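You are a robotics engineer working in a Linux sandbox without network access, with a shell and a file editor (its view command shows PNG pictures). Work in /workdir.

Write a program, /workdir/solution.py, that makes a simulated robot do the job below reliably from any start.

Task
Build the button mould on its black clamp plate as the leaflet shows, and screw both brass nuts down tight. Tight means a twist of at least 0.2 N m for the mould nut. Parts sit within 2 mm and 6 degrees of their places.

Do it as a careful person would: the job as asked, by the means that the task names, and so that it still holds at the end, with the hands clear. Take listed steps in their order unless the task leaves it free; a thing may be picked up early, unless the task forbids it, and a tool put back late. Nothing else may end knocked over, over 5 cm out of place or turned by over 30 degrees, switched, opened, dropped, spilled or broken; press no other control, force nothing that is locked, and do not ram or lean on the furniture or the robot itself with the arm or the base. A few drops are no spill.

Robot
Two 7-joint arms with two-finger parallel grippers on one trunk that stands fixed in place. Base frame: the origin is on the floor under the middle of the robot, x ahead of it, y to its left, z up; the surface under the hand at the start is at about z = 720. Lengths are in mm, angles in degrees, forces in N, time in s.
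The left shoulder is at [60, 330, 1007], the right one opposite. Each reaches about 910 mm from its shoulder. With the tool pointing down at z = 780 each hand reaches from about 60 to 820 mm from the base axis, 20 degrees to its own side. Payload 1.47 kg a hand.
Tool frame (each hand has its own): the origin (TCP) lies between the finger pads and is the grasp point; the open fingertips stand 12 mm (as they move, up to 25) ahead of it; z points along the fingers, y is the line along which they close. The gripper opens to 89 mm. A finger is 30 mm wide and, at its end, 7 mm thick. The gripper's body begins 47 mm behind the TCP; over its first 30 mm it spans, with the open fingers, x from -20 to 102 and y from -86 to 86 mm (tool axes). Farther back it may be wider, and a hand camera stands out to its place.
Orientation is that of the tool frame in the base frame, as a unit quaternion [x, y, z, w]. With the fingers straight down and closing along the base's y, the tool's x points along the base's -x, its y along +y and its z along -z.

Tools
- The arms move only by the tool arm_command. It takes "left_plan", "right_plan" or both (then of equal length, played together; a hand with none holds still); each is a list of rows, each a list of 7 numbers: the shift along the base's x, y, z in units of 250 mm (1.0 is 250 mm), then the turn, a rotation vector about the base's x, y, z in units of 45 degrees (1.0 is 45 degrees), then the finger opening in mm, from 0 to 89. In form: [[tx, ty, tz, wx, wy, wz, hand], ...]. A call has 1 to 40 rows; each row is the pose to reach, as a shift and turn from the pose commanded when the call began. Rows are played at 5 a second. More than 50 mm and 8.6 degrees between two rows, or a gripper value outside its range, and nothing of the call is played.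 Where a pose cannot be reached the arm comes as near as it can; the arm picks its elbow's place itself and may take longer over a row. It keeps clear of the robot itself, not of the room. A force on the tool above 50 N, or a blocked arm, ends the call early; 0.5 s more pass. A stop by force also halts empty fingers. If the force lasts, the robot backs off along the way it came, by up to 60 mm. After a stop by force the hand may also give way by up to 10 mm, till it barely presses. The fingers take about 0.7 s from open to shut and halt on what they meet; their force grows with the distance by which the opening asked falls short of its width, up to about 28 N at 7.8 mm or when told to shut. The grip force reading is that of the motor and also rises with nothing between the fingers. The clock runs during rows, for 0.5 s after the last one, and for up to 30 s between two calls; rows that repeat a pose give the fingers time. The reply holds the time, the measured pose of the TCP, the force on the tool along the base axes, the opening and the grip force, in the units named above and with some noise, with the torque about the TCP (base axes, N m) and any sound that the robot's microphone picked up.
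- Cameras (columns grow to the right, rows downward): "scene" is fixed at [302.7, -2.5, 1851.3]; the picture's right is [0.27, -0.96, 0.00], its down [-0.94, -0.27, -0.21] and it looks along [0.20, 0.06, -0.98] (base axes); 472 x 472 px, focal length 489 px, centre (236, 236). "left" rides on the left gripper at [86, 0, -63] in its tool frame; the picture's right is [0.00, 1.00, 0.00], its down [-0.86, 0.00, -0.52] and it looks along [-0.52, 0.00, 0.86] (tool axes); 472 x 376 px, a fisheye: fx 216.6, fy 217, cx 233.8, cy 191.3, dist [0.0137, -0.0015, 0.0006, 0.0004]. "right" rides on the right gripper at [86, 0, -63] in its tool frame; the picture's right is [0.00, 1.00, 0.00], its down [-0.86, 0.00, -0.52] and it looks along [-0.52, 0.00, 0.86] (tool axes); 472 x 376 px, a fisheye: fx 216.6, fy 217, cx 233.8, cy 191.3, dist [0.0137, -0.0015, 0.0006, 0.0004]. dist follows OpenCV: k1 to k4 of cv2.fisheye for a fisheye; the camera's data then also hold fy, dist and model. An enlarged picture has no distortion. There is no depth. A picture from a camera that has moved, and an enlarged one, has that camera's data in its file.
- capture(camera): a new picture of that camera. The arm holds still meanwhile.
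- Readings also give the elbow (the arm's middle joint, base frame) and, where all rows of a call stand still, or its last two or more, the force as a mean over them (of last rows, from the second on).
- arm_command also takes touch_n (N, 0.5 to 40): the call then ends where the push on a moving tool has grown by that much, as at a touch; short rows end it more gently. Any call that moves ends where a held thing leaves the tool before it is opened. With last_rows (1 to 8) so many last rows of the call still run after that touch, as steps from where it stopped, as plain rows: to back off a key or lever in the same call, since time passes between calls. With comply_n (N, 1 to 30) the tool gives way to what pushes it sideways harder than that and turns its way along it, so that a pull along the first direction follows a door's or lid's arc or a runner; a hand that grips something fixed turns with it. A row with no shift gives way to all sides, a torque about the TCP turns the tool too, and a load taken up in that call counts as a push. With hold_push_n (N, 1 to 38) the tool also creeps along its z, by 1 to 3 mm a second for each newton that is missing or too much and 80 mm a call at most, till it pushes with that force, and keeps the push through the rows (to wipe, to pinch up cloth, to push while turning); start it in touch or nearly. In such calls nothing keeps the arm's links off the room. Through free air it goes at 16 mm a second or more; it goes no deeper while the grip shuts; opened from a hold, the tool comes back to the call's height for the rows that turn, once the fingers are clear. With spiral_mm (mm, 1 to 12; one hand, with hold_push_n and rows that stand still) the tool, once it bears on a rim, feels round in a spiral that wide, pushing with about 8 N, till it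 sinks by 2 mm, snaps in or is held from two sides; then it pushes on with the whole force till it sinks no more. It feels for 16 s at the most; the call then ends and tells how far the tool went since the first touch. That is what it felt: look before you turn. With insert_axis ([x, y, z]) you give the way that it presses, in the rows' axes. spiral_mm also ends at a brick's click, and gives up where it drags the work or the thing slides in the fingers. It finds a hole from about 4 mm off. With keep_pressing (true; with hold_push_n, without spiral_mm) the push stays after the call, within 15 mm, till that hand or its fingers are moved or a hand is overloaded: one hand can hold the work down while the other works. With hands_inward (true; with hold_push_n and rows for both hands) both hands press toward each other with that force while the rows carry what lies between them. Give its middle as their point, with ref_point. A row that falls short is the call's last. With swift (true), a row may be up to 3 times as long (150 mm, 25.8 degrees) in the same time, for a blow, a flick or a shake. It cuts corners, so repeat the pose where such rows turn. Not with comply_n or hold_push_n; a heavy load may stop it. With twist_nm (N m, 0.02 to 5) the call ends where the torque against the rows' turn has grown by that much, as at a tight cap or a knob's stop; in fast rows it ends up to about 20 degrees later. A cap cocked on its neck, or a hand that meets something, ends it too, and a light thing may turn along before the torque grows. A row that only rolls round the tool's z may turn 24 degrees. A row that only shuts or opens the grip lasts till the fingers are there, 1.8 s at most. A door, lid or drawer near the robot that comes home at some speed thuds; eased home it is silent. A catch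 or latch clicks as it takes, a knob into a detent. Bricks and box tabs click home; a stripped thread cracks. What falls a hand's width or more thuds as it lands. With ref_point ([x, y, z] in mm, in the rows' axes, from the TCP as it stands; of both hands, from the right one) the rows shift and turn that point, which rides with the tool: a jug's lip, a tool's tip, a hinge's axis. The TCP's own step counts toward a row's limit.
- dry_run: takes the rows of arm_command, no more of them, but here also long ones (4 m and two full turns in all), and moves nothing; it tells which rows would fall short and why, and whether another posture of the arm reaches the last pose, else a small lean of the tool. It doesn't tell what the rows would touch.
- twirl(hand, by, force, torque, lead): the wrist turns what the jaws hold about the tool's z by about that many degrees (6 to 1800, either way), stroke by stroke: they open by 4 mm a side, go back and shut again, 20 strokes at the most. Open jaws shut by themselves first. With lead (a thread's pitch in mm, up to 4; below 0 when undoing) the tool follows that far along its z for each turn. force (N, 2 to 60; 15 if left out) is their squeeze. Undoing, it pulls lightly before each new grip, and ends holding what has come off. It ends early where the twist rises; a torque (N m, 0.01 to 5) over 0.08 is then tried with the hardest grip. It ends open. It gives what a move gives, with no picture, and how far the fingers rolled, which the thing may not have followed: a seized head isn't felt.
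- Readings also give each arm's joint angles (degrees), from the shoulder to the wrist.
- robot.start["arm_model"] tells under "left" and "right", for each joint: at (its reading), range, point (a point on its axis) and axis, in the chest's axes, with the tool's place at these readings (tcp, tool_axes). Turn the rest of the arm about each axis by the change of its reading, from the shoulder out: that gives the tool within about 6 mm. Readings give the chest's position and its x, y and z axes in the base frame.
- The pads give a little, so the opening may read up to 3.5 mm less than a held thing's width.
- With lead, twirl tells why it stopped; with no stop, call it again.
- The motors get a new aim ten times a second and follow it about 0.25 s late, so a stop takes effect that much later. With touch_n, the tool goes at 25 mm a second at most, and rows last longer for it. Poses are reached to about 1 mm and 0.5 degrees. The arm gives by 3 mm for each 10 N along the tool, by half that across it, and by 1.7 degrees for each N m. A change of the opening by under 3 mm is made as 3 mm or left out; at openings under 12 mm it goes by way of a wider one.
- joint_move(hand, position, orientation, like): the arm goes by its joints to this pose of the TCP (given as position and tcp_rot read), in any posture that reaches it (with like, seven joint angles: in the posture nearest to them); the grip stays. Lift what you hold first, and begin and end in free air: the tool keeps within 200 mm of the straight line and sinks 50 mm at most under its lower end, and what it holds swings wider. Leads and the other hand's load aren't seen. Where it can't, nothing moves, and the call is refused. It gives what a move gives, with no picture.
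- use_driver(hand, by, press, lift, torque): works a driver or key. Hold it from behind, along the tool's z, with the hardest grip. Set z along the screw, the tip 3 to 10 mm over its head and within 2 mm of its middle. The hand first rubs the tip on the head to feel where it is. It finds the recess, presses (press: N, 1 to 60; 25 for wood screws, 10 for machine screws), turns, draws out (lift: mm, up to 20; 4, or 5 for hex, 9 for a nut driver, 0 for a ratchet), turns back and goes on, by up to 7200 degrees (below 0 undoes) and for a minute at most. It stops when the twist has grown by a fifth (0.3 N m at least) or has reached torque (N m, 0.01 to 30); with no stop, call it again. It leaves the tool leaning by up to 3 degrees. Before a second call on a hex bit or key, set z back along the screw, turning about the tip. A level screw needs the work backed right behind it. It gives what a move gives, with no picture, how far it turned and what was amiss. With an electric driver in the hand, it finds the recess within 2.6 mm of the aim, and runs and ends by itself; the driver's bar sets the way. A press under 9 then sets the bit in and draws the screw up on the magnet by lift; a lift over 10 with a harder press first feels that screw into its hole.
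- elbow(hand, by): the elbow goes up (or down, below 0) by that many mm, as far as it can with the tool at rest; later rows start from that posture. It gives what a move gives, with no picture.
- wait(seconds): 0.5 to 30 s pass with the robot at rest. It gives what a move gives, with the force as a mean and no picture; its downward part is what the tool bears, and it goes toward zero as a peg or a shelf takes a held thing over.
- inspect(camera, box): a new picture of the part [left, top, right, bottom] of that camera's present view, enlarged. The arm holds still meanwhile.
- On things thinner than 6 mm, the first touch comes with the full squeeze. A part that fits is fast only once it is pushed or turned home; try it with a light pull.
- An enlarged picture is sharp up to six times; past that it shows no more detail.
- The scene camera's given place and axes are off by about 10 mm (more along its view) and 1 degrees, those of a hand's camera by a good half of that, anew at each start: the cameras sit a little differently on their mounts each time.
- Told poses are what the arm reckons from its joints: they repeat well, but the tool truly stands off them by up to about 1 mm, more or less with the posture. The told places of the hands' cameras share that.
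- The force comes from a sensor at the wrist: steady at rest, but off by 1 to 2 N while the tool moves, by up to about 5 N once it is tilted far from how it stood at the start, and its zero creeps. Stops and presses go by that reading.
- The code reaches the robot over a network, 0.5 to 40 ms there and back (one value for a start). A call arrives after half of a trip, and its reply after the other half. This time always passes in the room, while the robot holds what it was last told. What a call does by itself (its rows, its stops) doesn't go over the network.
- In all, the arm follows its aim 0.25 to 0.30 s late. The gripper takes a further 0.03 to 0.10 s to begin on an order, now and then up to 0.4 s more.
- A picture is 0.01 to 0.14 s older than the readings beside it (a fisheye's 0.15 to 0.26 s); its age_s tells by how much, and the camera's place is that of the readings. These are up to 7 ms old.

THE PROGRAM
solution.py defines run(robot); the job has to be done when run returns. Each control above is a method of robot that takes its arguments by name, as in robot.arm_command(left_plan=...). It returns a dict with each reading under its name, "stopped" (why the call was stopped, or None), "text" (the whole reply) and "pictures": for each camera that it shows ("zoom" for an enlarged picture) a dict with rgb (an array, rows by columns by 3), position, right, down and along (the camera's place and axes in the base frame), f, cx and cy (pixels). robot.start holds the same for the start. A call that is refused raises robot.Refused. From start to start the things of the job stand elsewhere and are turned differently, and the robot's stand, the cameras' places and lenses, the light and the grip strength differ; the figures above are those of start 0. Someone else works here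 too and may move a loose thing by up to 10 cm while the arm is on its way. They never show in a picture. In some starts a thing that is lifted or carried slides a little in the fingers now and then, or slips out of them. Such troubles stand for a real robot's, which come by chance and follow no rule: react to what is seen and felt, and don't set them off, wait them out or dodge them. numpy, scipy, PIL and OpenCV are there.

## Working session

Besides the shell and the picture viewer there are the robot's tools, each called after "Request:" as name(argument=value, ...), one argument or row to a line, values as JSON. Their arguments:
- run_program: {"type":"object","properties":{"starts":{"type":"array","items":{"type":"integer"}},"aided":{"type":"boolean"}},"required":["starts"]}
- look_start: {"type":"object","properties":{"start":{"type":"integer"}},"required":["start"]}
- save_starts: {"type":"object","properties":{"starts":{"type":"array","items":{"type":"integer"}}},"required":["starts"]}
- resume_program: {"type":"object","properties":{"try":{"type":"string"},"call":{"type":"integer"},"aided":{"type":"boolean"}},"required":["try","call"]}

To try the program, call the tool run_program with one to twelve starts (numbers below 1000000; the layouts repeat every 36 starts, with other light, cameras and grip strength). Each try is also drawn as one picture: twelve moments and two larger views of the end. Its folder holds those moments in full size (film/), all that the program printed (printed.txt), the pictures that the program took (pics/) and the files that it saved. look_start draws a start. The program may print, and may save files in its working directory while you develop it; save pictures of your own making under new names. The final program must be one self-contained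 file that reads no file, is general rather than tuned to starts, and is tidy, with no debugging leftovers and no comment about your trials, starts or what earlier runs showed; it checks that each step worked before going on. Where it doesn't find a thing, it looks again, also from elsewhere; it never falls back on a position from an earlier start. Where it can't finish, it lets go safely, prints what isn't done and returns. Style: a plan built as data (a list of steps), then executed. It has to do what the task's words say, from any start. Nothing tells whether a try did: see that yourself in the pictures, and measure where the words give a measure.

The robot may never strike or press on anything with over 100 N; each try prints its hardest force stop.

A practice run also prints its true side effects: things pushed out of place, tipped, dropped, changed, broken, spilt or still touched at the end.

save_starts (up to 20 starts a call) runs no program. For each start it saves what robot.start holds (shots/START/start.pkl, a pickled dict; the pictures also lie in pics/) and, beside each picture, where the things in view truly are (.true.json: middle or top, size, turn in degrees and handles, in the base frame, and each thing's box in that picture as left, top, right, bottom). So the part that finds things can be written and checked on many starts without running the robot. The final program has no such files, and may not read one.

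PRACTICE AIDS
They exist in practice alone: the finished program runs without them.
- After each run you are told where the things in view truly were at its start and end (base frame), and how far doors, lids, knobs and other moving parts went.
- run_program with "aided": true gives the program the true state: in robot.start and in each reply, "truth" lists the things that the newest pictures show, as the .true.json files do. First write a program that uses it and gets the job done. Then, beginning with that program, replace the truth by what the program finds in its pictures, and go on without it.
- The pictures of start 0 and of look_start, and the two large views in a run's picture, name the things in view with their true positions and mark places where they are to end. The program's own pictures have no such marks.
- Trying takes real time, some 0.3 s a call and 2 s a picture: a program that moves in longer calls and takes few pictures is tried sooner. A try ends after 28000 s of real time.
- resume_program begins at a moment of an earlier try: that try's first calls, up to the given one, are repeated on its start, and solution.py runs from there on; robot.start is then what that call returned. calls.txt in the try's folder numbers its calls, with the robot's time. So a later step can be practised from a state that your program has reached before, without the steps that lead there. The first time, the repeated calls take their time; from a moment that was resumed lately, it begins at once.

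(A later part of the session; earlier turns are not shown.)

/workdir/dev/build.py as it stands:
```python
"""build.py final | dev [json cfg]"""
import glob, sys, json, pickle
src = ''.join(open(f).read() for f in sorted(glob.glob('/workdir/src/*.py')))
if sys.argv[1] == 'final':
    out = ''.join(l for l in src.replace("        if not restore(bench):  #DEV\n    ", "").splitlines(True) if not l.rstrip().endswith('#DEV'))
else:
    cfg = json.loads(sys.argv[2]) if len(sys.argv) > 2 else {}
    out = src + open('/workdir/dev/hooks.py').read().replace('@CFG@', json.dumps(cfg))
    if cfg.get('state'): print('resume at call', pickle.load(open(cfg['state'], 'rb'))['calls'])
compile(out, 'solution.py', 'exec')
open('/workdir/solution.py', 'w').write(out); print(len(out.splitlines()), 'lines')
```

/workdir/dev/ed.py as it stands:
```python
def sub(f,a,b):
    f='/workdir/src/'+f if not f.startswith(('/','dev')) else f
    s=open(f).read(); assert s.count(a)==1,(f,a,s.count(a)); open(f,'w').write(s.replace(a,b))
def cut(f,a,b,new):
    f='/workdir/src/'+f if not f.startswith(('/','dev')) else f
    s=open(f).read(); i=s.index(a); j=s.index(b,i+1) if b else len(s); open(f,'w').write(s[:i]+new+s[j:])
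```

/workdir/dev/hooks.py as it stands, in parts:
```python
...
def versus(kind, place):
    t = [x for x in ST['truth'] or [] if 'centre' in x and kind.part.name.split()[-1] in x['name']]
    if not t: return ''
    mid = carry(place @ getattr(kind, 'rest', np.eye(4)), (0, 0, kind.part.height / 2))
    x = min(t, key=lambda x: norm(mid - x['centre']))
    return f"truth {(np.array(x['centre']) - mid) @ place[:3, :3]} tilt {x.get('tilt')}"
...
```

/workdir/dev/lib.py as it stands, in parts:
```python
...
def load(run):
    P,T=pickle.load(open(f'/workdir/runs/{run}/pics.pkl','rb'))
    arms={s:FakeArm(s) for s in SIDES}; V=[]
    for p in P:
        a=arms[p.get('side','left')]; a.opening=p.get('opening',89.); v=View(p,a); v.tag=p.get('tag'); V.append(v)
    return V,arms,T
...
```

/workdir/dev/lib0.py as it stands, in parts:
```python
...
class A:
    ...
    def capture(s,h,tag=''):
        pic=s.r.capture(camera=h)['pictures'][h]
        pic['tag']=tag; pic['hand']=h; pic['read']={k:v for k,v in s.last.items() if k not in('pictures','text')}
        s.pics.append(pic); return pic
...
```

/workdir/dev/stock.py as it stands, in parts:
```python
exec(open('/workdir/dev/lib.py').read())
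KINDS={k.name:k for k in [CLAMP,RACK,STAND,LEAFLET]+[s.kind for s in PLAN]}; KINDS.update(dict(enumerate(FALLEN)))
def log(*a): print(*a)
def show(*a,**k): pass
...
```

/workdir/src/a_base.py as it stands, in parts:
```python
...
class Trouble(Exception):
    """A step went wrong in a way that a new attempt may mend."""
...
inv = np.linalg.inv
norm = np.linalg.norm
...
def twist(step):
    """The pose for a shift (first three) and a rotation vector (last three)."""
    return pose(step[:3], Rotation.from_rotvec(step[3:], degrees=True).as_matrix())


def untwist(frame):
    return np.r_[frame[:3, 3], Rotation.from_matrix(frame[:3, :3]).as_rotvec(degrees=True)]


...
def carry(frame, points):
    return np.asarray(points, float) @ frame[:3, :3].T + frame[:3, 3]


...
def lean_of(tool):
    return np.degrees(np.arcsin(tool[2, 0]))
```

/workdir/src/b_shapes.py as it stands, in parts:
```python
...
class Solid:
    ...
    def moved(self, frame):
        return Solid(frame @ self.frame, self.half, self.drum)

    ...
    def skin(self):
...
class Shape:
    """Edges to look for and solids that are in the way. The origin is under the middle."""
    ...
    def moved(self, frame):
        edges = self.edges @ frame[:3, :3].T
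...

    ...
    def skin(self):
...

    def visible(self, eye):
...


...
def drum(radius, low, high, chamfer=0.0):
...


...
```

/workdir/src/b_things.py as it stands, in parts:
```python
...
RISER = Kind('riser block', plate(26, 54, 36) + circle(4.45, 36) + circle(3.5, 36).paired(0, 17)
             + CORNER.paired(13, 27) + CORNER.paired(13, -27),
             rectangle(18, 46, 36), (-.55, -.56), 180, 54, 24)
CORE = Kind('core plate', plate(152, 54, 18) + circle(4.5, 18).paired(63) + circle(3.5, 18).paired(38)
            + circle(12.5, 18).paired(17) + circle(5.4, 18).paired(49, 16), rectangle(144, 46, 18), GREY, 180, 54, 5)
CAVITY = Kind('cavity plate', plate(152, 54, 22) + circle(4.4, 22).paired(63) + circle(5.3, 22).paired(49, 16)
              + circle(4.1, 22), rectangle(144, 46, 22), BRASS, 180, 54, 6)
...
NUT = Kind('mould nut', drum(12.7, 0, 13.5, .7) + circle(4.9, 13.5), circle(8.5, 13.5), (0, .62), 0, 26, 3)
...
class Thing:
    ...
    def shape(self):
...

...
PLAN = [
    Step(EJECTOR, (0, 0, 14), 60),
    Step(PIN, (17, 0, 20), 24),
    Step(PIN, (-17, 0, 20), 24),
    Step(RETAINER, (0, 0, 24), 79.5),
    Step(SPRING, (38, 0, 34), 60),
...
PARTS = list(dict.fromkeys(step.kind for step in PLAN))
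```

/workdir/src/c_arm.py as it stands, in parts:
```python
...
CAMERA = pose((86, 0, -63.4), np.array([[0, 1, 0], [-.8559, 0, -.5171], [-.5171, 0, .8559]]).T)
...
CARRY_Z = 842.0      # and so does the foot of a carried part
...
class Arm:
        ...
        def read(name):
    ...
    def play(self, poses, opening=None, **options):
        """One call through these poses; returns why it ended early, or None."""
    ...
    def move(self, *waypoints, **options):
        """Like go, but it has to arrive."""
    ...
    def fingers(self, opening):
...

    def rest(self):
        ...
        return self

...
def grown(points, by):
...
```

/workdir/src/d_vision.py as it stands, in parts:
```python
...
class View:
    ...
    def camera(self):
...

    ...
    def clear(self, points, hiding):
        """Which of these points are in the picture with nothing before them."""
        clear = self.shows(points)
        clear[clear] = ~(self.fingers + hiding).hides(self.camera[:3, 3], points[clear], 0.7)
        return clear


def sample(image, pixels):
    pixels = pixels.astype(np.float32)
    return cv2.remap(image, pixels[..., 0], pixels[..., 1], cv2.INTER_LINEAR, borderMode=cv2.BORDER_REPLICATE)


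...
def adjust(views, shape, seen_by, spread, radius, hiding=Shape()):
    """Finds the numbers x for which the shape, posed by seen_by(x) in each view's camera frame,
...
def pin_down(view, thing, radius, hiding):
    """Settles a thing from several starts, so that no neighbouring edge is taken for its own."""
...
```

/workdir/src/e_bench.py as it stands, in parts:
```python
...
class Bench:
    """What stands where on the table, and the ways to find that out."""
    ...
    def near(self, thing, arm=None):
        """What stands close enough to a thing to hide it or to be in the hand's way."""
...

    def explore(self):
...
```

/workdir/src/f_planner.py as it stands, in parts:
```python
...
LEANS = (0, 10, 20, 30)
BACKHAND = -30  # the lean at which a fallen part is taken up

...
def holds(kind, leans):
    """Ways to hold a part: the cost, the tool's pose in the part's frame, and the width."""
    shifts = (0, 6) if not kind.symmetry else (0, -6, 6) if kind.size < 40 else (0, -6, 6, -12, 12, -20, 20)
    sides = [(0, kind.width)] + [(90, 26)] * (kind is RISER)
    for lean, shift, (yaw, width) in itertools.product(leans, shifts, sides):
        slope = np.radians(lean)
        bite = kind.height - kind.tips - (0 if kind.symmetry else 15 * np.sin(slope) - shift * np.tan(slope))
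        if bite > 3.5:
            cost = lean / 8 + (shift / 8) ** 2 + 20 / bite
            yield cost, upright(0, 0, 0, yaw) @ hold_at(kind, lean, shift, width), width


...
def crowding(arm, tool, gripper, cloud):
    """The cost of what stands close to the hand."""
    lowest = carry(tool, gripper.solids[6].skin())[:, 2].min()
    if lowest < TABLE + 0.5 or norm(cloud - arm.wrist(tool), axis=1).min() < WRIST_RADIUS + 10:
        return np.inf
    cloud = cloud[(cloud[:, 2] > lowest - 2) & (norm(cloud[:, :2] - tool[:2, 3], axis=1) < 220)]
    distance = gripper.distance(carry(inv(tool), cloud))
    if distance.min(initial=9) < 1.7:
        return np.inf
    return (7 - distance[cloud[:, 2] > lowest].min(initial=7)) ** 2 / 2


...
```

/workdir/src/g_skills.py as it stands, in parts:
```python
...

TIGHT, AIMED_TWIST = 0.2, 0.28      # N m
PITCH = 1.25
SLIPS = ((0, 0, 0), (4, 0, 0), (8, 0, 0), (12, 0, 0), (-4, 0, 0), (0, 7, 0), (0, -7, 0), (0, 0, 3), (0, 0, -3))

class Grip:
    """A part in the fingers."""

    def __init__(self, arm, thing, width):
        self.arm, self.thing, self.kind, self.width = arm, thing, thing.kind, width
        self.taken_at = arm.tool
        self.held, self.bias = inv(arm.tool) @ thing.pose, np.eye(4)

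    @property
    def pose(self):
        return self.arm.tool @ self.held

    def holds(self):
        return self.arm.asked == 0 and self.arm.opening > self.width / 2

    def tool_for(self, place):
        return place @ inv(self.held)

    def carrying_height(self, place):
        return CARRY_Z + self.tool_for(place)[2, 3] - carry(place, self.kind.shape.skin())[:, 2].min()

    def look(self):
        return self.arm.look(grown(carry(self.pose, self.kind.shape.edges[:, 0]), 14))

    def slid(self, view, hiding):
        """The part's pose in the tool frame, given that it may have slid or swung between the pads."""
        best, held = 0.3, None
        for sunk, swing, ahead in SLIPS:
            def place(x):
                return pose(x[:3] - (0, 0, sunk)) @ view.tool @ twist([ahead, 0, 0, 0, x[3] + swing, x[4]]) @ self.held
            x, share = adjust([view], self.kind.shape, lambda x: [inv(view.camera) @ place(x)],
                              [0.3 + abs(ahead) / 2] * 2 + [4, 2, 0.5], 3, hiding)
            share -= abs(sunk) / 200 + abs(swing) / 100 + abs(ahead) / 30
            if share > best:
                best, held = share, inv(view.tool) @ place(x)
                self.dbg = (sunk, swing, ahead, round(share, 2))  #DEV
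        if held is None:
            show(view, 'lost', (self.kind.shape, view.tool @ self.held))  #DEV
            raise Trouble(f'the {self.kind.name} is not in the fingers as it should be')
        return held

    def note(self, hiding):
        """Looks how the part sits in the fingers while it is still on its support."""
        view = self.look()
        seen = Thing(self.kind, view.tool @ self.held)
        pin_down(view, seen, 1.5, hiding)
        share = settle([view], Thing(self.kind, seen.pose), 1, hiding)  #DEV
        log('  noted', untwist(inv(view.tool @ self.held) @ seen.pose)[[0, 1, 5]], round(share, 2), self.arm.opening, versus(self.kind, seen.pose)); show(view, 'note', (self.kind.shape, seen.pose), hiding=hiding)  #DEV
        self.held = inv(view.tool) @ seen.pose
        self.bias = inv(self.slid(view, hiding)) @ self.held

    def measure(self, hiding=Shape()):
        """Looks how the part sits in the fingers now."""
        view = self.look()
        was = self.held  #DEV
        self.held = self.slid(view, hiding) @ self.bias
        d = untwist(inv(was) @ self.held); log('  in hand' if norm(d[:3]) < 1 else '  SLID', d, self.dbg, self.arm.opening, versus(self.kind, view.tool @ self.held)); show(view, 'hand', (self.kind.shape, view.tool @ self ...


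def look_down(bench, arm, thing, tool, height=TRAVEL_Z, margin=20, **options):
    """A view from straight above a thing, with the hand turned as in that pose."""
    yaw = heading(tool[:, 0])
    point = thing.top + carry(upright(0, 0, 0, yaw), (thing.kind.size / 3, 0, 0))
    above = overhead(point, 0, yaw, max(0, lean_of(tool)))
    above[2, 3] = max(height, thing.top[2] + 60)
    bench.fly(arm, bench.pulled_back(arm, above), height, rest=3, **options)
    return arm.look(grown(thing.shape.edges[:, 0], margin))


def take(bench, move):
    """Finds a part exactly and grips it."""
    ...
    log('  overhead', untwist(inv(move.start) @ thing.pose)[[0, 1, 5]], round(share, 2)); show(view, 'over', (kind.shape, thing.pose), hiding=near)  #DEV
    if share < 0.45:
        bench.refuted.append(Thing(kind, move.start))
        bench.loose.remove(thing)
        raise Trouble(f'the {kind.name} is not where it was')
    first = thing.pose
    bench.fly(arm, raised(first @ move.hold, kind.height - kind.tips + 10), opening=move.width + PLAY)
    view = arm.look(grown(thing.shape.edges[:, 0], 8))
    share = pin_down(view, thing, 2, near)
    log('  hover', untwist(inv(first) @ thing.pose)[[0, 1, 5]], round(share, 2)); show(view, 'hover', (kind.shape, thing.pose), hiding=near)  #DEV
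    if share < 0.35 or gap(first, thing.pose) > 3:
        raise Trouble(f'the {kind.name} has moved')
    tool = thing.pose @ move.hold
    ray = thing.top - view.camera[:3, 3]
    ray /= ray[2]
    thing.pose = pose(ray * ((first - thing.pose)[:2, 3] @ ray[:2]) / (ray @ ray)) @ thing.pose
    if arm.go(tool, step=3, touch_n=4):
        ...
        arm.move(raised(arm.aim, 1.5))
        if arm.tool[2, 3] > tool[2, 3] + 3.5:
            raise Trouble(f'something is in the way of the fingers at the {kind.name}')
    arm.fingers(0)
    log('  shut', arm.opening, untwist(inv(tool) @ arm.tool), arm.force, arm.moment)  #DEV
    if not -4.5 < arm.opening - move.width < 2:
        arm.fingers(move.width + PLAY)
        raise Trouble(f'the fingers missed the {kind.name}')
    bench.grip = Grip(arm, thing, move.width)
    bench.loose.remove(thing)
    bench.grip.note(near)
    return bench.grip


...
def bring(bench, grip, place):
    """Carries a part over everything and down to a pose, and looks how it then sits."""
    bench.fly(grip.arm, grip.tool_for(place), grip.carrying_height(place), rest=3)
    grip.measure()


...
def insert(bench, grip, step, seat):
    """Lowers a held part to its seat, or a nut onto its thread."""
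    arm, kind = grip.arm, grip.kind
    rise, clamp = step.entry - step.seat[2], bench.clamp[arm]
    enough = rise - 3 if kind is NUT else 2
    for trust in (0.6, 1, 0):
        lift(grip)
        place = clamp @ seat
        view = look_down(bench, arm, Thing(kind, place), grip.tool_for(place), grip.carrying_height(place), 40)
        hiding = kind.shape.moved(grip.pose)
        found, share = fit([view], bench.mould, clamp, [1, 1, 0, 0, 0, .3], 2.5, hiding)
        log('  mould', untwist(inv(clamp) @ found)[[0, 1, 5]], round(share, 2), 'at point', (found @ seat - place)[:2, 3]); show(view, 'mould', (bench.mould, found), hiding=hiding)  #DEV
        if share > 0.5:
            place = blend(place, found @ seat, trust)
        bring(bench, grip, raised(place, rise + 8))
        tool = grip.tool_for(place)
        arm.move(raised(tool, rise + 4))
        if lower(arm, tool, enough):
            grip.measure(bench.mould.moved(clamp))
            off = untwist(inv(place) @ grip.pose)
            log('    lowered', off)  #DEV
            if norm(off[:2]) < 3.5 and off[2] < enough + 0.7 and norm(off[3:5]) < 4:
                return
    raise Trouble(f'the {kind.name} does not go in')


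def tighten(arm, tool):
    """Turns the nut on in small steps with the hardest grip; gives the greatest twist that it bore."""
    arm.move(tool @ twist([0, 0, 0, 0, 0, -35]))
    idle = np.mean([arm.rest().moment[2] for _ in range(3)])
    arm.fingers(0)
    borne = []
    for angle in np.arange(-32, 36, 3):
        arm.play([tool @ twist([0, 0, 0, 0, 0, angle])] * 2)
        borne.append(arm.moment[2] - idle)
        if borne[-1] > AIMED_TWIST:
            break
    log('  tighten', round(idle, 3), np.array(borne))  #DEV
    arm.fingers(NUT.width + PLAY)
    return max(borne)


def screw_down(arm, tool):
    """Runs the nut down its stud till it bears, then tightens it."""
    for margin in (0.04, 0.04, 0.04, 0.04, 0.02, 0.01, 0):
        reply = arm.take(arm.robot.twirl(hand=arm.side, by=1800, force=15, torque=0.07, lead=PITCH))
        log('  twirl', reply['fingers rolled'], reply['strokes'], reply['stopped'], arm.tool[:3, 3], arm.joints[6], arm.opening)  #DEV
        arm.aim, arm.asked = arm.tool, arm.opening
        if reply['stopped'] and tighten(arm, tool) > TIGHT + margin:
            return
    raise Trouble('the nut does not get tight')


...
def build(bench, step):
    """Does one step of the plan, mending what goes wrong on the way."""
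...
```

```bash
cd /workdir && python - <<'EOF'
import json,glob
for f in sorted(glob.glob('/workdir/shots/2/**/*.true.json',recursive=True)):
    d=json.load(open(f)); print(f, type(d), len(d) if isinstance(d,list) else d.keys())
    d=d if isinstance(d,list) else d.get('things',d)
    print([x for x in d if 'nut' in x['name']][:1], [x['name'] for x in d][-4:])
EOF
ls dev; grep -l "yaw" dev/x*.py; grep -h -m3 "nut" runs/01[2-5]*/log.txt | cut -c1-200 | head; cat runs/022_start2/printed.txt | tail -3 | cut -c1-300
```

```text
/workdir/shots/2/pics/000_left.true.json <class 'dict'> dict_keys(['time_s', 'things'])
[] ['core insert', 'guide pillar', 'sprue bush', 'locating ring']
/workdir/shots/2/pics/000_right.true.json <class 'dict'> dict_keys(['time_s', 'things'])
[] ['core insert', 'guide pillar', 'sprue bush', 'locating ring']
/workdir/shots/2/pics/000_scene.true.json <class 'dict'> dict_keys(['time_s', 'things'])
[] ['core insert', 'guide pillar', 'sprue bush', 'locating ring']
__pycache__
build.py
collect.py
ed.py
hooks.py
kinds0.py
layout_007_start0.pkl
layout_007_start13.pkl
layout_008_start1.pkl
layout_008_start2.pkl
layout_008_start3.pkl
layout_008_start4.pkl
layout_008_start5.pkl
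layout_008_start6.pkl
layout_008_start7.pkl
layout_008_start8.pkl
lib.py
lib0.py
m10.py
m11.py
m12.py
m13.py
m14.py
m5.py
m6.py
m7.py
m8.py
m9.py
meas0.py
meas1.py
meas2.py
meas3.py
meas4.py
mont.py
mounts.pkl
q1.py
q2.py
stock.py
sum.sh
t1.py
t2.py
vis0.py
x1.py
[422 678] stock 3 of 3 [('leaflet', 824, 97, -89), ('pin rack', 737, 110, 90), ('wooden block', 736, -39, 0), ('locating ring', 669, -179, 0), ('mould nut', 625, -77, 0), ('mould nut', 460, -256, 0)]
[443 716] STEP mould nut (63, 0, 90) left 6.1 [625.18 -76.93 -30.  ] lean 0 hold [ 0.    0.   27.82] yaw at seat -30
[468 944] STEP mould nut (-63, 0, 90) right 1.9 [ 460.1  -255.92   15.  ] lean 0 hold [ 0.    0.   27.82] yaw at seat 30
[73 83] stock 18 of 18 [('leaflet', 831, -10, -90), ('pin rack', 735, 10, 90), ('wooden block', 736, -140, 0), ('riser block', 768, 174, 164), ('retainer plate', 524, 405, 15), ('riser block', 708, 32
[282 506] stock 8 of 9 [('leaflet', 831, -10, -90), ('pin rack', 735, 10, 90), ('wooden block', 736, -140, 0), ('locating ring', 609, -194, 0), ('cavity plate', 610, -319, 169), ('guide pillar', 571, 
[324 531] stock 9 of 9 [('leaflet', 831, -10, -90), ('pin rack', 735, 10, 90), ('wooden block', 736, -140, 0), ('cavity plate', 610, -319, 169), ('locating ring', 609, -193, 0), ('mould nut', 379, -15
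[75 84] stock 18 of 18 [('leaflet', 800, -68, -84), ('pin rack', 734, -90, 90), ('wooden block', 734, -238, 0), ('locating ring', 435, -304, 0), ('riser block', 474, 111, 87), ('cavity plate', 606, -3
[165 279] stock 14 of 15 [('leaflet', 800, -68, -84), ('pin rack', 734, -90, 90), ('wooden block', 734, -238, 0), ('locating ring', 435, -304, 0), ('riser block', 474, 111, 87), ('cavity plate', 606, 
[206 302] stock 14 of 15 [('leaflet', 800, -68, -84), ('pin rack', 734, -90, 90), ('wooden block', 734, -238, 0), ('riser block', 474, 111, 87), ('locating ring', 435, -304, 0), ('cavity plate', 606, 
Trouble with the return spring: the return spring is not in the fingers as it should be.
Trouble with the mould nut: the right hand did not get there (stopped in row 2 (right hand): the held thing left the tool; the commanded pose is now the measured one).
The mould is built and both nuts are tight.
```

```bash
cd /workdir && cat > /tmp/e1.py <<'EOF'
import sys; sys.path.insert(0,'/workdir/dev')
from ed import *
sub('d_vision.py','''def sample(''','''    def exposes(self, thing, hiding):
        """Whether most of what the fingers leave to be seen of a thing is not hidden otherwise."""
        points = thing.shape.visible(self.camera[:3, 3])[:, 0]
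        return self.clear(points, hiding).sum() > max(15, 0.5 * self.clear(points, Shape()).sum())


def sample(''')
s=open('/workdir/src/d_vision.py').read().replace('        return clear\n\n\n    def exposes','        return clear\n\n    def exposes'); open('/workdir/src/d_vision.py','w').write(s)
cut('g_skills.py','class Grip:','def look_down','''class Grip:
    """A part in the fingers."""

    def __init__(self, bench, move):
        self.bench, self.arm, self.thing, self.width = bench, move.arm, move.thing, move.width
        self.kind, self.taken_at = move.thing.kind, move.arm.tool
        self.held, self.bias = inv(self.taken_at) @ move.thing.pose, np.eye(4)

    @property
    def pose(self):
        return self.arm.tool @ self.held

    def holds(self):
        return self.arm.asked == 0 and self.arm.opening > self.width / 2

    def tool_for(self, place):
        return place @ inv(self.held)

    def carrying_height(self, place):
        return CARRY_Z + self.tool_for(place)[2, 3] - carry(place, self.kind.shape.skin())[:, 2].min()

    def slid(self, view, hiding):
        """The part's pose in the tool frame, given that it may have slid or swung between the pads."""
        best, held = 0.3, None
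        for sunk, swing, ahead in SLIPS:
            def place(x):
                return pose(x[:3] - (0, 0, sunk)) @ view.tool @ twist([ahead, 0, 0, 0, x[3] + swing, x[4]]) @ self.held
            x, share = adjust([view], self.kind.shape, lambda x: [inv(view.camera) @ place(x)],
                              [0.3 + abs(ahead) / 2] * 2 + [4, 2, 0.5], 3, hiding)
            share -= abs(sunk) / 200 + abs(swing) / 100 + abs(ahead) / 30
            if share > best:
                best, held = share, inv(view.tool) @ place(x)
                self.dbg = (sunk, swing, ahead, round(share, 2))  #DEV
        if held is None:
            show(view, 'lost', (self.kind.shape, view.tool @ self.held))  #DEV
            raise Trouble(f'the {self.kind.name} is not in the fingers as it should be')
        return held

    def measure(self, lifted=True):
        """Looks how the part sits in the fingers, unless a stud hides it. The look before it is
        lifted, when its height is known, tells how much the later ones are off."""
        view = self.arm.look(grown(carry(self.pose, self.kind.shape.edges[:, 0]), 14))
        seen = Thing(self.kind, view.tool @ self.held)
        hiding = self.bench.near(seen, self.arm)
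        was = self.held  #DEV
        if not view.exposes(seen, hiding):
            log('  hidden')  #DEV
            return
        if lifted:
            self.held = self.slid(view, hiding) @ self.bias
        else:
            pin_down(view, seen, 1.5, hiding)
            self.held = inv(view.tool) @ seen.pose
            self.bias = inv(self.slid(view, hiding)) @ self.held
        d = untwist(inv(was) @ self.held); log('  noted' if not lifted else '  in hand' if norm(d[:3]) < 1 else '  SLID', d, self.dbg, self.arm.opening, versus(self.kind, view.tool @ self.held)); show(view, 'hand' if lifted else 'note', (self.kind.shape, view.tool @ self.held), hiding=hiding)  #DEV


''')
sub('g_skills.py','bench.grip = Grip(arm, thing, move.width)','bench.grip = Grip(bench, move)')
sub('g_skills.py','bench.grip.note(near)','bench.grip.measure(lifted=False)')
sub('g_skills.py','grip.measure(bench.mould.moved(clamp))','grip.measure()')
sub('g_skills.py','share = pin_down(view, thing, 2, near)','share = pin_down(view, thing, 2, near) if view.exposes(thing, near) else 1')
sub('f_planner.py','if bite > 3.5:','if bite > 5.5:')
sub('f_planner.py','''    distance = gripper.distance(carry(inv(tool), cloud))
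    if distance.min(initial=9) < 1.7:
        return np.inf
    return (7 - distance[cloud[:, 2] > lowest].min(initial=7)) ** 2 / 2''','''    local = carry(inv(tool), cloud)
    distance = gripper.distance(local)
    if distance.min(initial=9) < 1.7:
        return np.inf
    blind = SIGHT.distance(local).min(initial=1) < 0
    return (7 - distance[cloud[:, 2] > lowest].min(initial=7)) ** 2 / 2 + 3 * blind''')
sub('f_planner.py','BACKHAND = -30','''SIGHT = drum(4, 10, 104).moved(CAMERA @ twist([0, 0, 0, -13, 0, 0]))      # from the camera to the fingertips
BACKHAND = -30''')
EOF
python /tmp/e1.py; cat > /tmp/t.py <<'EOF'
exec(open('/workdir/dev/stock.py').read())
for a in (-13,13):
    F=CAMERA@twist([0,0,0,a,0,0]); print(a,carry(F,[(0,0,10),(0,0,104),(0,0,112)]))
for k in PARTS: print(k.name,[(round(lean_of(h)),round(c,1)) for c,h,w in holds(k,(*LEANS,40,50))][:14] if not k.symmetry else '')
EOF
python /tmp/t.py
cat > dev/x2.py <<'EOF'
def nut_yaw(arm, tool):
    t = arm.robot.capture(camera=arm.side).get('truth') or []
    t = [x for x in t if 'nut' in x['name']]
    t = [x for x in t if norm(np.array(x.get('centre', x.get('top')))[:2] - tool[:2, 3]) < 8]
    return t and (t[0].get('yaw'), t[0].get('centre'))
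NUTS = []
def screw_down(arm, tool):
    NUTS.append(1)
    for _ in range(5):
        reply = arm.take(arm.robot.twirl(hand=arm.side, by=1800, force=15, torque=0.07, lead=PITCH))
        arm.aim, arm.asked = arm.tool, arm.opening
        if reply['stopped']: break
    log('X seat', nut_yaw(arm, tool))
    def turn(a): return tool @ twist([0, 0, 0, 0, 0, a])
    def stroke(step, **k):
        arm.move(turn(-35)); arm.fingers(0)
        s = arm.play([turn(a) for a in np.arange(-35 + step, 36, step)], **k)
        at = untwist(inv(tool) @ arm.tool)[5]
        arm.aim = turn(at); arm.fingers(35)
        log('X stroke', step, k, bool(s), round(at + 35, 1), nut_yaw(arm, tool))
    def static():
        arm.move(turn(-35)); idle = np.mean([arm.rest().moment[2] for _ in range(10)]); arm.fingers(0)
        for a in np.arange(-32, 10, 3):
            arm.play([turn(a)] * 2); m = [arm.moment[2] - idle] + [arm.rest().moment[2] - idle for _ in range(5)]
            log('X  static', a + 35, round(np.mean(m), 3), np.array(m), arm.opening, nut_yaw(arm, tool))
        arm.fingers(35)
    def tw(**k):
        arm.move(turn(0))
        reply = arm.take(arm.robot.twirl(hand=arm.side, **k)); arm.aim, arm.asked = arm.tool, arm.opening
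        log('X twirl', k, reply['fingers rolled'], reply['strokes'], reply['stopped'], nut_yaw(arm, tool))
    if len(NUTS) == 1:
        static()
        for t in (0.2, 0.25, 0.3, 0.35): stroke(2, twist_nm=t)
        stroke(8); stroke(23); stroke(23)
        tw(by=90, force=60, torque=1.0)
    else:
        for t in (0.12, 0.16, 0.2, 0.24, 0.28, 0.32): stroke(2, twist_nm=t)
        tw(by=90, force=60, torque=0.25); tw(by=90, force=60, torque=0.3); tw(by=90, force=60, torque=0.4)
        stroke(23); stroke(23)
def exp(robot):
    global PLAN
    full = PLAN
    b = Bench(robot); b.explore()
    b.todo = [s for s in PLAN if s.kind in (RISER, CORE, CAVITY, NUT)] + [s for s in PLAN if s.kind not in (RISER, CORE, CAVITY, NUT)]
    for _ in range(6):
        step = b.todo[0]; build(b, step); b.mould += step.kind.shape.moved(pose(step.seat)); b.todo.pop(0)
EOF
python dev/build.py dev '{"exp":"/workdir/dev/x2.py"}'
```

```text
-13 [[ 79.04   0.   -56.22]
 [ 13.58   0.    11.23]
 [  8.01   0.    16.98]]
13 [[ 82.89   0.   -53.9 ]
 [ 53.62   0.    35.43]
 [ 51.13   0.    43.03]]
ejector plate 
ejector pin [(0, np.float64(1.1)), (0, np.float64(1.7)), (10, np.float64(2.6)), (10, np.float64(3.1)), (20, np.float64(4.1)), (20, np.float64(4.4)), (30, np.float64(5.8)), (30, np.float64(5.8)), (40, np.float64(7.5)), (40, np.float64(7.1)), (50, np.float64(9.6)), (50, np.float64(8.3))]
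retainer plate 
return spring [(0, np.float64(1.8)), (0, np.float64(2.4)), (10, np.float64(3.6)), (10, np.float64(3.9)), (20, np.float64(5.9)), (20, np.float64(5.5)), (30, np.float64(7.2)), (40, np.float64(8.7)), (50, np.float64(9.8))]
riser block 
core plate 
core insert [(0, np.float64(2.1)), (0, np.float64(2.7)), (10, np.float64(4.2)), (10, np.float64(4.3)), (20, np.float64(6.1))]
guide pillar [(0, np.float64(1.4)), (0, np.float64(2.0)), (10, np.float64(3.0)), (10, np.float64(3.4)), (20, np.float64(4.8)), (20, np.float64(4.9)), (30, np.float64(6.8)), (30, np.float64(6.3)), (40, np.float64(7.7)), (50, np.float64(8.9))]
cavity plate 
sprue bush [(0, np.float64(2.1)), (0, np.float64(2.7)), (10, np.float64(4.2)), (10, np.float64(4.3)), (20, np.float64(6.1))]
locating ring [(0, np.float64(2.7)), (0, np.float64(3.2)), (10, np.float64(5.2))]
mould nut [(0, np.float64(1.9)), (0, np.float64(2.5)), (10, np.float64(3.8)), (10, np.float64(4.0)), (20, np.float64(5.7)), (30, np.float64(7.4)), (40, np.float64(9.0)), (50, np.float64(10.1))]
1617 lines
```

```bash
cd /workdir && cat > /tmp/e1.py <<'EOF'
import sys; sys.path.insert(0,'/workdir/dev')
from ed import *
sub('f_planner.py','''if bite > 5.5:
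            cost = lean / 8 + (shift / 8) ** 2 + 20 / bite''','''if bite > 4.3:
            cost = lean / 8 + (shift / 8) ** 2 + 8 / (bite - 3.7)''')
EOF
python /tmp/e1.py; python dev/build.py dev '{"exp":"/workdir/dev/x2.py"}'
```

```text
1617 lines
```

Request:
run_program(
  starts=[2,5],
  aided=true,
)

```text
start 2: the program ran to its end; ended at 945 s after 431 calls; force stops 0; side effects: none; picture: runs/023_start2/film.png
truly, at the start (base frame, mm): ejector plate middle [341.0, 48.0, 725.0], turned 178.0 degrees; retainer plate middle [524.0, 405.0, 725.0], turned 15.0 degrees; core plate middle [629.0, 237.0, 729.0], turned -91.0 degrees; cavity plate middle [609.0, -319.0, 731.0], turned -11.0 degrees; riser block middle [768.0, 174.0, 738.0], turned 164.0 degrees; ejector pin middle [735.0, 82.0, 754.0], turned -90.0 degrees; return spring middle [685.0, -186.0, 728.0], turned 30.0 degrees; core insert middle [427.0, -146.0, 730.0], turned -15.0 degrees; guide pillar middle [511.0, 261.0, 738.0], turned -36.0 degrees; riser block middle [708.0, 321.0, 738.0], turned -88.0 degrees; ejector pin middle [735.0, 34.0, 754.0], turned -90.0 degrees; return spring middle [559.0, 343.0, 728.0], turned -100.0 degrees; core insert middle [756.0, -193.0, 730.0], turned -155.0 degrees; guide pillar middle [571.0, 186.0, 738.0], turned -45.0 degrees; sprue bush middle [530.0, -113.0, 737.0], turned -11.0 degrees; locating ring middle [608.0, -193.0, 725.0], turned -73.0 degrees
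truly, at the end (base frame, mm): ejector plate middle [341.0, 48.0, 725.0], turned 178.0 degrees; retainer plate middle [524.0, 405.0, 725.0], turned 15.0 degrees; core plate middle [610.0, 0.0, 779.0], turned -90.0 degrees; cavity plate middle [610.0, 0.0, 799.0], turned 90.0 degrees; riser block middle [610.0, 63.0, 752.0], turned 90.0 degrees; ejector pin middle [735.0, 82.0, 754.0], turned -90.0 degrees; return spring middle [685.0, -186.0, 728.0], turned 30.0 degrees; core insert middle [427.0, -146.0, 730.0], turned -15.0 degrees; guide pillar middle [511.0, 261.0, 738.0], turned -36.0 degrees; riser block middle [610.0, -63.0, 752.0], turned -90.0 degrees; ejector pin middle [735.0, 34.0, 754.0], turned -90.0 degrees; return spring middle [559.0, 343.0, 728.0], turned -100.0 degrees; core insert middle [756.0, -193.0, 730.0], turned -155.0 degrees; guide pillar middle [571.0, 186.0, 738.0], turned -45.0 degrees; sprue bush middle [530.0, -113.0, 737.0], turned -11.0 degrees; locating ring middle [608.0, -193.0, 725.0], turned -73.0 degrees
Trouble with the cavity plate: the cavity plate has moved.

start 5: the program ran to its end; ended at 931 s after 420 calls; force stops 0; side effects: none; picture: runs/023_start5/film.png
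truly, at the start (base frame, mm): ejector plate middle [583.0, 272.0, 725.0], turned 175.0 degrees; retainer plate middle [329.0, 326.0, 725.0], turned 100.0 degrees; core plate middle [784.0, 361.0, 729.0], turned 165.0 degrees; cavity plate middle [588.0, -275.0, 731.0], turned -115.0 degrees; riser block middle [677.0, 97.0, 738.0], turned -2.0 degrees; ejector pin middle [735.0, 82.0, 754.0], turned -90.0 degrees; return spring middle [592.0, -141.0, 728.0], turned -117.0 degrees; core insert middle [431.0, -223.0, 730.0], turned -4.0 degrees; guide pillar middle [531.0, 2.0, 738.0], turned 106.0 degrees; riser block middle [561.0, 391.0, 738.0], turned 127.0 degrees; ejector pin middle [735.0, 34.0, 754.0], turned -90.0 degrees; return spring middle [464.0, 24.0, 728.0], turned 143.0 degrees; core insert middle [737.0, 159.0, 730.0], turned -80.0 degrees; guide pillar middle [667.0, -256.0, 738.0], turned 10.0 degrees; sprue bush middle [327.0, -95.0, 737.0], turned 121.0 degrees; locating ring middle [799.0, -252.0, 725.0], turned -74.0 degrees
truly, at the end (base frame, mm): ejector plate middle [583.0, 272.0, 725.0], turned 175.0 degrees; retainer plate middle [329.0, 326.0, 725.0], turned 100.0 degrees; core plate middle [610.0, 0.0, 779.0], turned 90.0 degrees; cavity plate middle [610.0, 0.0, 799.0], turned -90.0 degrees; riser block middle [610.0, 63.0, 752.0], turned -90.0 degrees; ejector pin middle [735.0, 82.0, 754.0], turned -90.0 degrees; return spring middle [592.0, -141.0, 728.0], turned -117.0 degrees; core insert middle [431.0, -223.0, 730.0], turned -4.0 degrees; guide pillar middle [531.0, 2.0, 738.0], turned 106.0 degrees; riser block middle [610.0, -63.0, 752.0], turned 90.0 degrees; ejector pin middle [735.0, 34.0, 754.0], turned -90.0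 degrees; return spring middle [464.0, 24.0, 728.0], turned 143.0 degrees; core insert middle [737.0, 159.0, 730.0], turned -80.0 degrees; guide pillar middle [667.0, -256.0, 738.0], turned 10.0 degrees; sprue bush middle [327.0, -95.0, 737.0], turned 121.0 degrees; locating ring middle [799.0, -252.0, 725.0], turned -74.0 degrees
```

```bash
cd /workdir && for s in 2 5; do grep -E "\] X" runs/023_start$s/log.txt | sed 's/the twist at the wrist rose to the torque asked for/ROSE/' | cut -c1-130; echo; done
```

```text
[202 487] X seat []
[221 506] X  static 3 0.07 [0.12 0.08 0.07 0.06 0.04 0.05] 26.0 []
[228 512] X  static 6 0.073 [0.11 0.08 0.07 0.07 0.05 0.06] 26.0 []
[235 519] X  static 9 0.062 [0.09 0.07 0.06 0.05 0.05 0.05] 26.0 []
[242 525] X  static 12 0.075 [0.16 0.06 0.09 0.05 0.03 0.06] 26.0 []
[249 531] X  static 15 0.113 [0.17 0.15 0.1  0.09 0.09 0.08] 26.0 []
[256 537] X  static 18 0.075 [0.19 0.08 0.07 0.04 0.04 0.03] 26.0 []
[263 543] X  static 21 0.072 [0.17 0.09 0.06 0.06 0.04 0.01] 26.0 []
[270 550] X  static 24 0.048 [ 0.12  0.04  0.05 -0.    0.08 -0.  ] 26.0 []
[277 556] X  static 27 0.005 [ 0.01  0.03 -0.03  0.04  0.02 -0.04] 25.6 []
[284 562] X  static 30 -0.015 [ 0.03 -0.02 -0.05  0.01 -0.   -0.06] 25.6 []
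[291 568] X  static 33 -0.012 [ 0.04 -0.   -0.01 -0.04 -0.02 -0.04] 25.2 []
[298 574] X  static 36 0.075 [0.15 0.07 0.07 0.05 0.04 0.07] 25.2 []
[305 580] X  static 39 0.132 [0.23 0.11 0.14 0.13 0.07 0.11] 25.2 []
[312 586] X  static 42 0.117 [0.21 0.18 0.12 0.08 0.04 0.07] 25.2 []
[318 594] X stroke 2 {'twist_nm': 0.2} True 11.6 []
[323 600] X stroke 2 {'twist_nm': 0.25} True 13.2 []
[328 607] X stroke 2 {'twist_nm': 0.3} True 15.5 []
[333 620] X stroke 2 {'twist_nm': 0.35} False 69.9 []
[338 627] X stroke 8 {} False 63.8 []
[343 633] X stroke 23 {} False 69.2 []
[348 639] X stroke 23 {} False 68.8 []
[351 648] X twirl {'by': 90, 'force': 60, 'torque': 1.0} 90.0 2 None []
[377 836] X seat []
[382 842] X stroke 2 {'twist_nm': 0.12} True 2.5 []
[387 847] X stroke 2 {'twist_nm': 0.16} True 4.4 []
[392 851] X stroke 2 {'twist_nm': 0.2} True 2.8 []
[397 856] X stroke 2 {'twist_nm': 0.24} True 2.5 []
[402 862] X stroke 2 {'twist_nm': 0.28} True 8.2 []
[407 868] X stroke 2 {'twist_nm': 0.32} True 10.3 []
[410 884] X twirl {'by': 90, 'force': 60, 'torque': 0.25} 35.0 2 ROSE []
[413 904] X twirl {'by': 90, 'force': 60, 'torque': 0.3} 90.0 3 None []
[416 926] X twirl {'by': 90, 'force': 60, 'torque': 0.4} 90.0 2 None []
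[421 933] X stroke 23 {} False 69.0 []
[426 939] X stroke 23 {} False 68.8 []

[190 473] X seat []
[209 495] X  static 3 0.033 [0.07 0.04 0.03 0.04 0.   0.  ] 25.3 []
[216 501] X  static 6 0.045 [0.07 0.07 0.03 0.03 0.03 0.02] 25.3 []
[223 507] X  static 9 0.061 [0.11 0.06 0.05 0.05 0.04 0.04] 25.3 []
[230 513] X  static 12 0.056 [0.11 0.07 0.04 0.04 0.03 0.03] 25.3 []
[237 520] X  static 15 0.073 [0.11 0.11 0.07 0.04 0.04 0.05] 25.3 []
[244 526] X  static 18 0.1 [0.2  0.13 0.06 0.07 0.04 0.08] 25.3 []
[251 532] X  static 21 0.106 [0.19 0.08 0.09 0.09 0.07 0.1 ] 25.3 []
[258 538] X  static 24 0.115 [0.27 0.15 0.07 0.06 0.09 0.03] 25.3 []
[265 544] X  static 27 0.151 [0.29 0.18 0.07 0.14 0.12 0.09] 25.6 []
[272 550] X  static 30 0.136 [0.28 0.16 0.06 0.11 0.17 0.02] 25.6 []
[279 556] X  static 33 0.085 [0.15 0.13 0.03 0.14 0.02 0.02] 25.6 []
[286 562] X  static 36 0.088 [0.19 0.04 0.13 0.04 0.03 0.08] 25.9 []
[293 568] X  static 39 0.036 [ 0.04  0.02  0.12  0.07 -0.04 -0.01] 25.9 []
[300 574] X  static 42 0.036 [ 0.12  0.01  0.05  0.07  0.04 -0.09] 25.9 []
[306 581] X stroke 2 {'twist_nm': 0.2} True 0.6 []
[311 588] X stroke 2 {'twist_nm': 0.25} True 27.7 []
[316 602] X stroke 2 {'twist_nm': 0.3} False 69.8 []
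[321 616] X stroke 2 {'twist_nm': 0.35} False 69.6 []
[326 623] X stroke 8 {} False 63.9 []
[331 629] X stroke 23 {} False 69.2 []
[336 635] X stroke 23 {} False 68.7 []
[339 645] X twirl {'by': 90, 'force': 60, 'torque': 1.0} 90.0 2 None []
[366 829] X seat []
[371 837] X stroke 2 {'twist_nm': 0.12} True 0.6 []
[376 841] X stroke 2 {'twist_nm': 0.16} True 0.6 []
[381 846] X stroke 2 {'twist_nm': 0.2} True 3.5 []
[386 851] X stroke 2 {'twist_nm': 0.24} True 7.7 []
[391 856] X stroke 2 {'twist_nm': 0.28} True 10.4 []
[396 863] X stroke 2 {'twist_nm': 0.32} True 14.1 []
[399 889] X twirl {'by': 90, 'force': 60, 'torque': 0.25} 59.0 4 ROSE []
[402 900] X twirl {'by': 90, 'force': 60, 'torque': 0.3} 90.0 2 None []
[405 912] X twirl {'by': 90, 'force': 60, 'torque': 0.4} 90.0 2 None []
[410 920] X stroke 23 {} False 69.5 []
[415 926] X stroke 23 {} False 68.9 []
```

```bash
cd /workdir && cat > /tmp/e1.py <<'EOF'
import sys; sys.path.insert(0,'/workdir/dev')
from ed import *
sub('g_skills.py','gives the greatest twist that it bore."""','gives the twist that it bore twice."""')
sub('g_skills.py','''    borne = []
''','''    borne = [0.0]
''')
sub('g_skills.py','if borne[-1] > AIMED_TWIST:','if sorted(borne)[-2] > AIMED_TWIST:')
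sub('g_skills.py','return max(borne)','return sorted(borne)[-2]')
sub('g_skills.py','(0.04, 0.04, 0.04, 0.04, 0.02, 0.01, 0)','(0.03, 0.03, 0.03, 0.03, 0.01, 0, 0)')
sub('g_skills.py','TIGHT, AIMED_TWIST = 0.2, 0.28 ','TIGHT, AIMED_TWIST = 0.2, 0.27 ')
EOF
python /tmp/e1.py; python dev/build.py dev '{}'
```

```text
1617 lines
```

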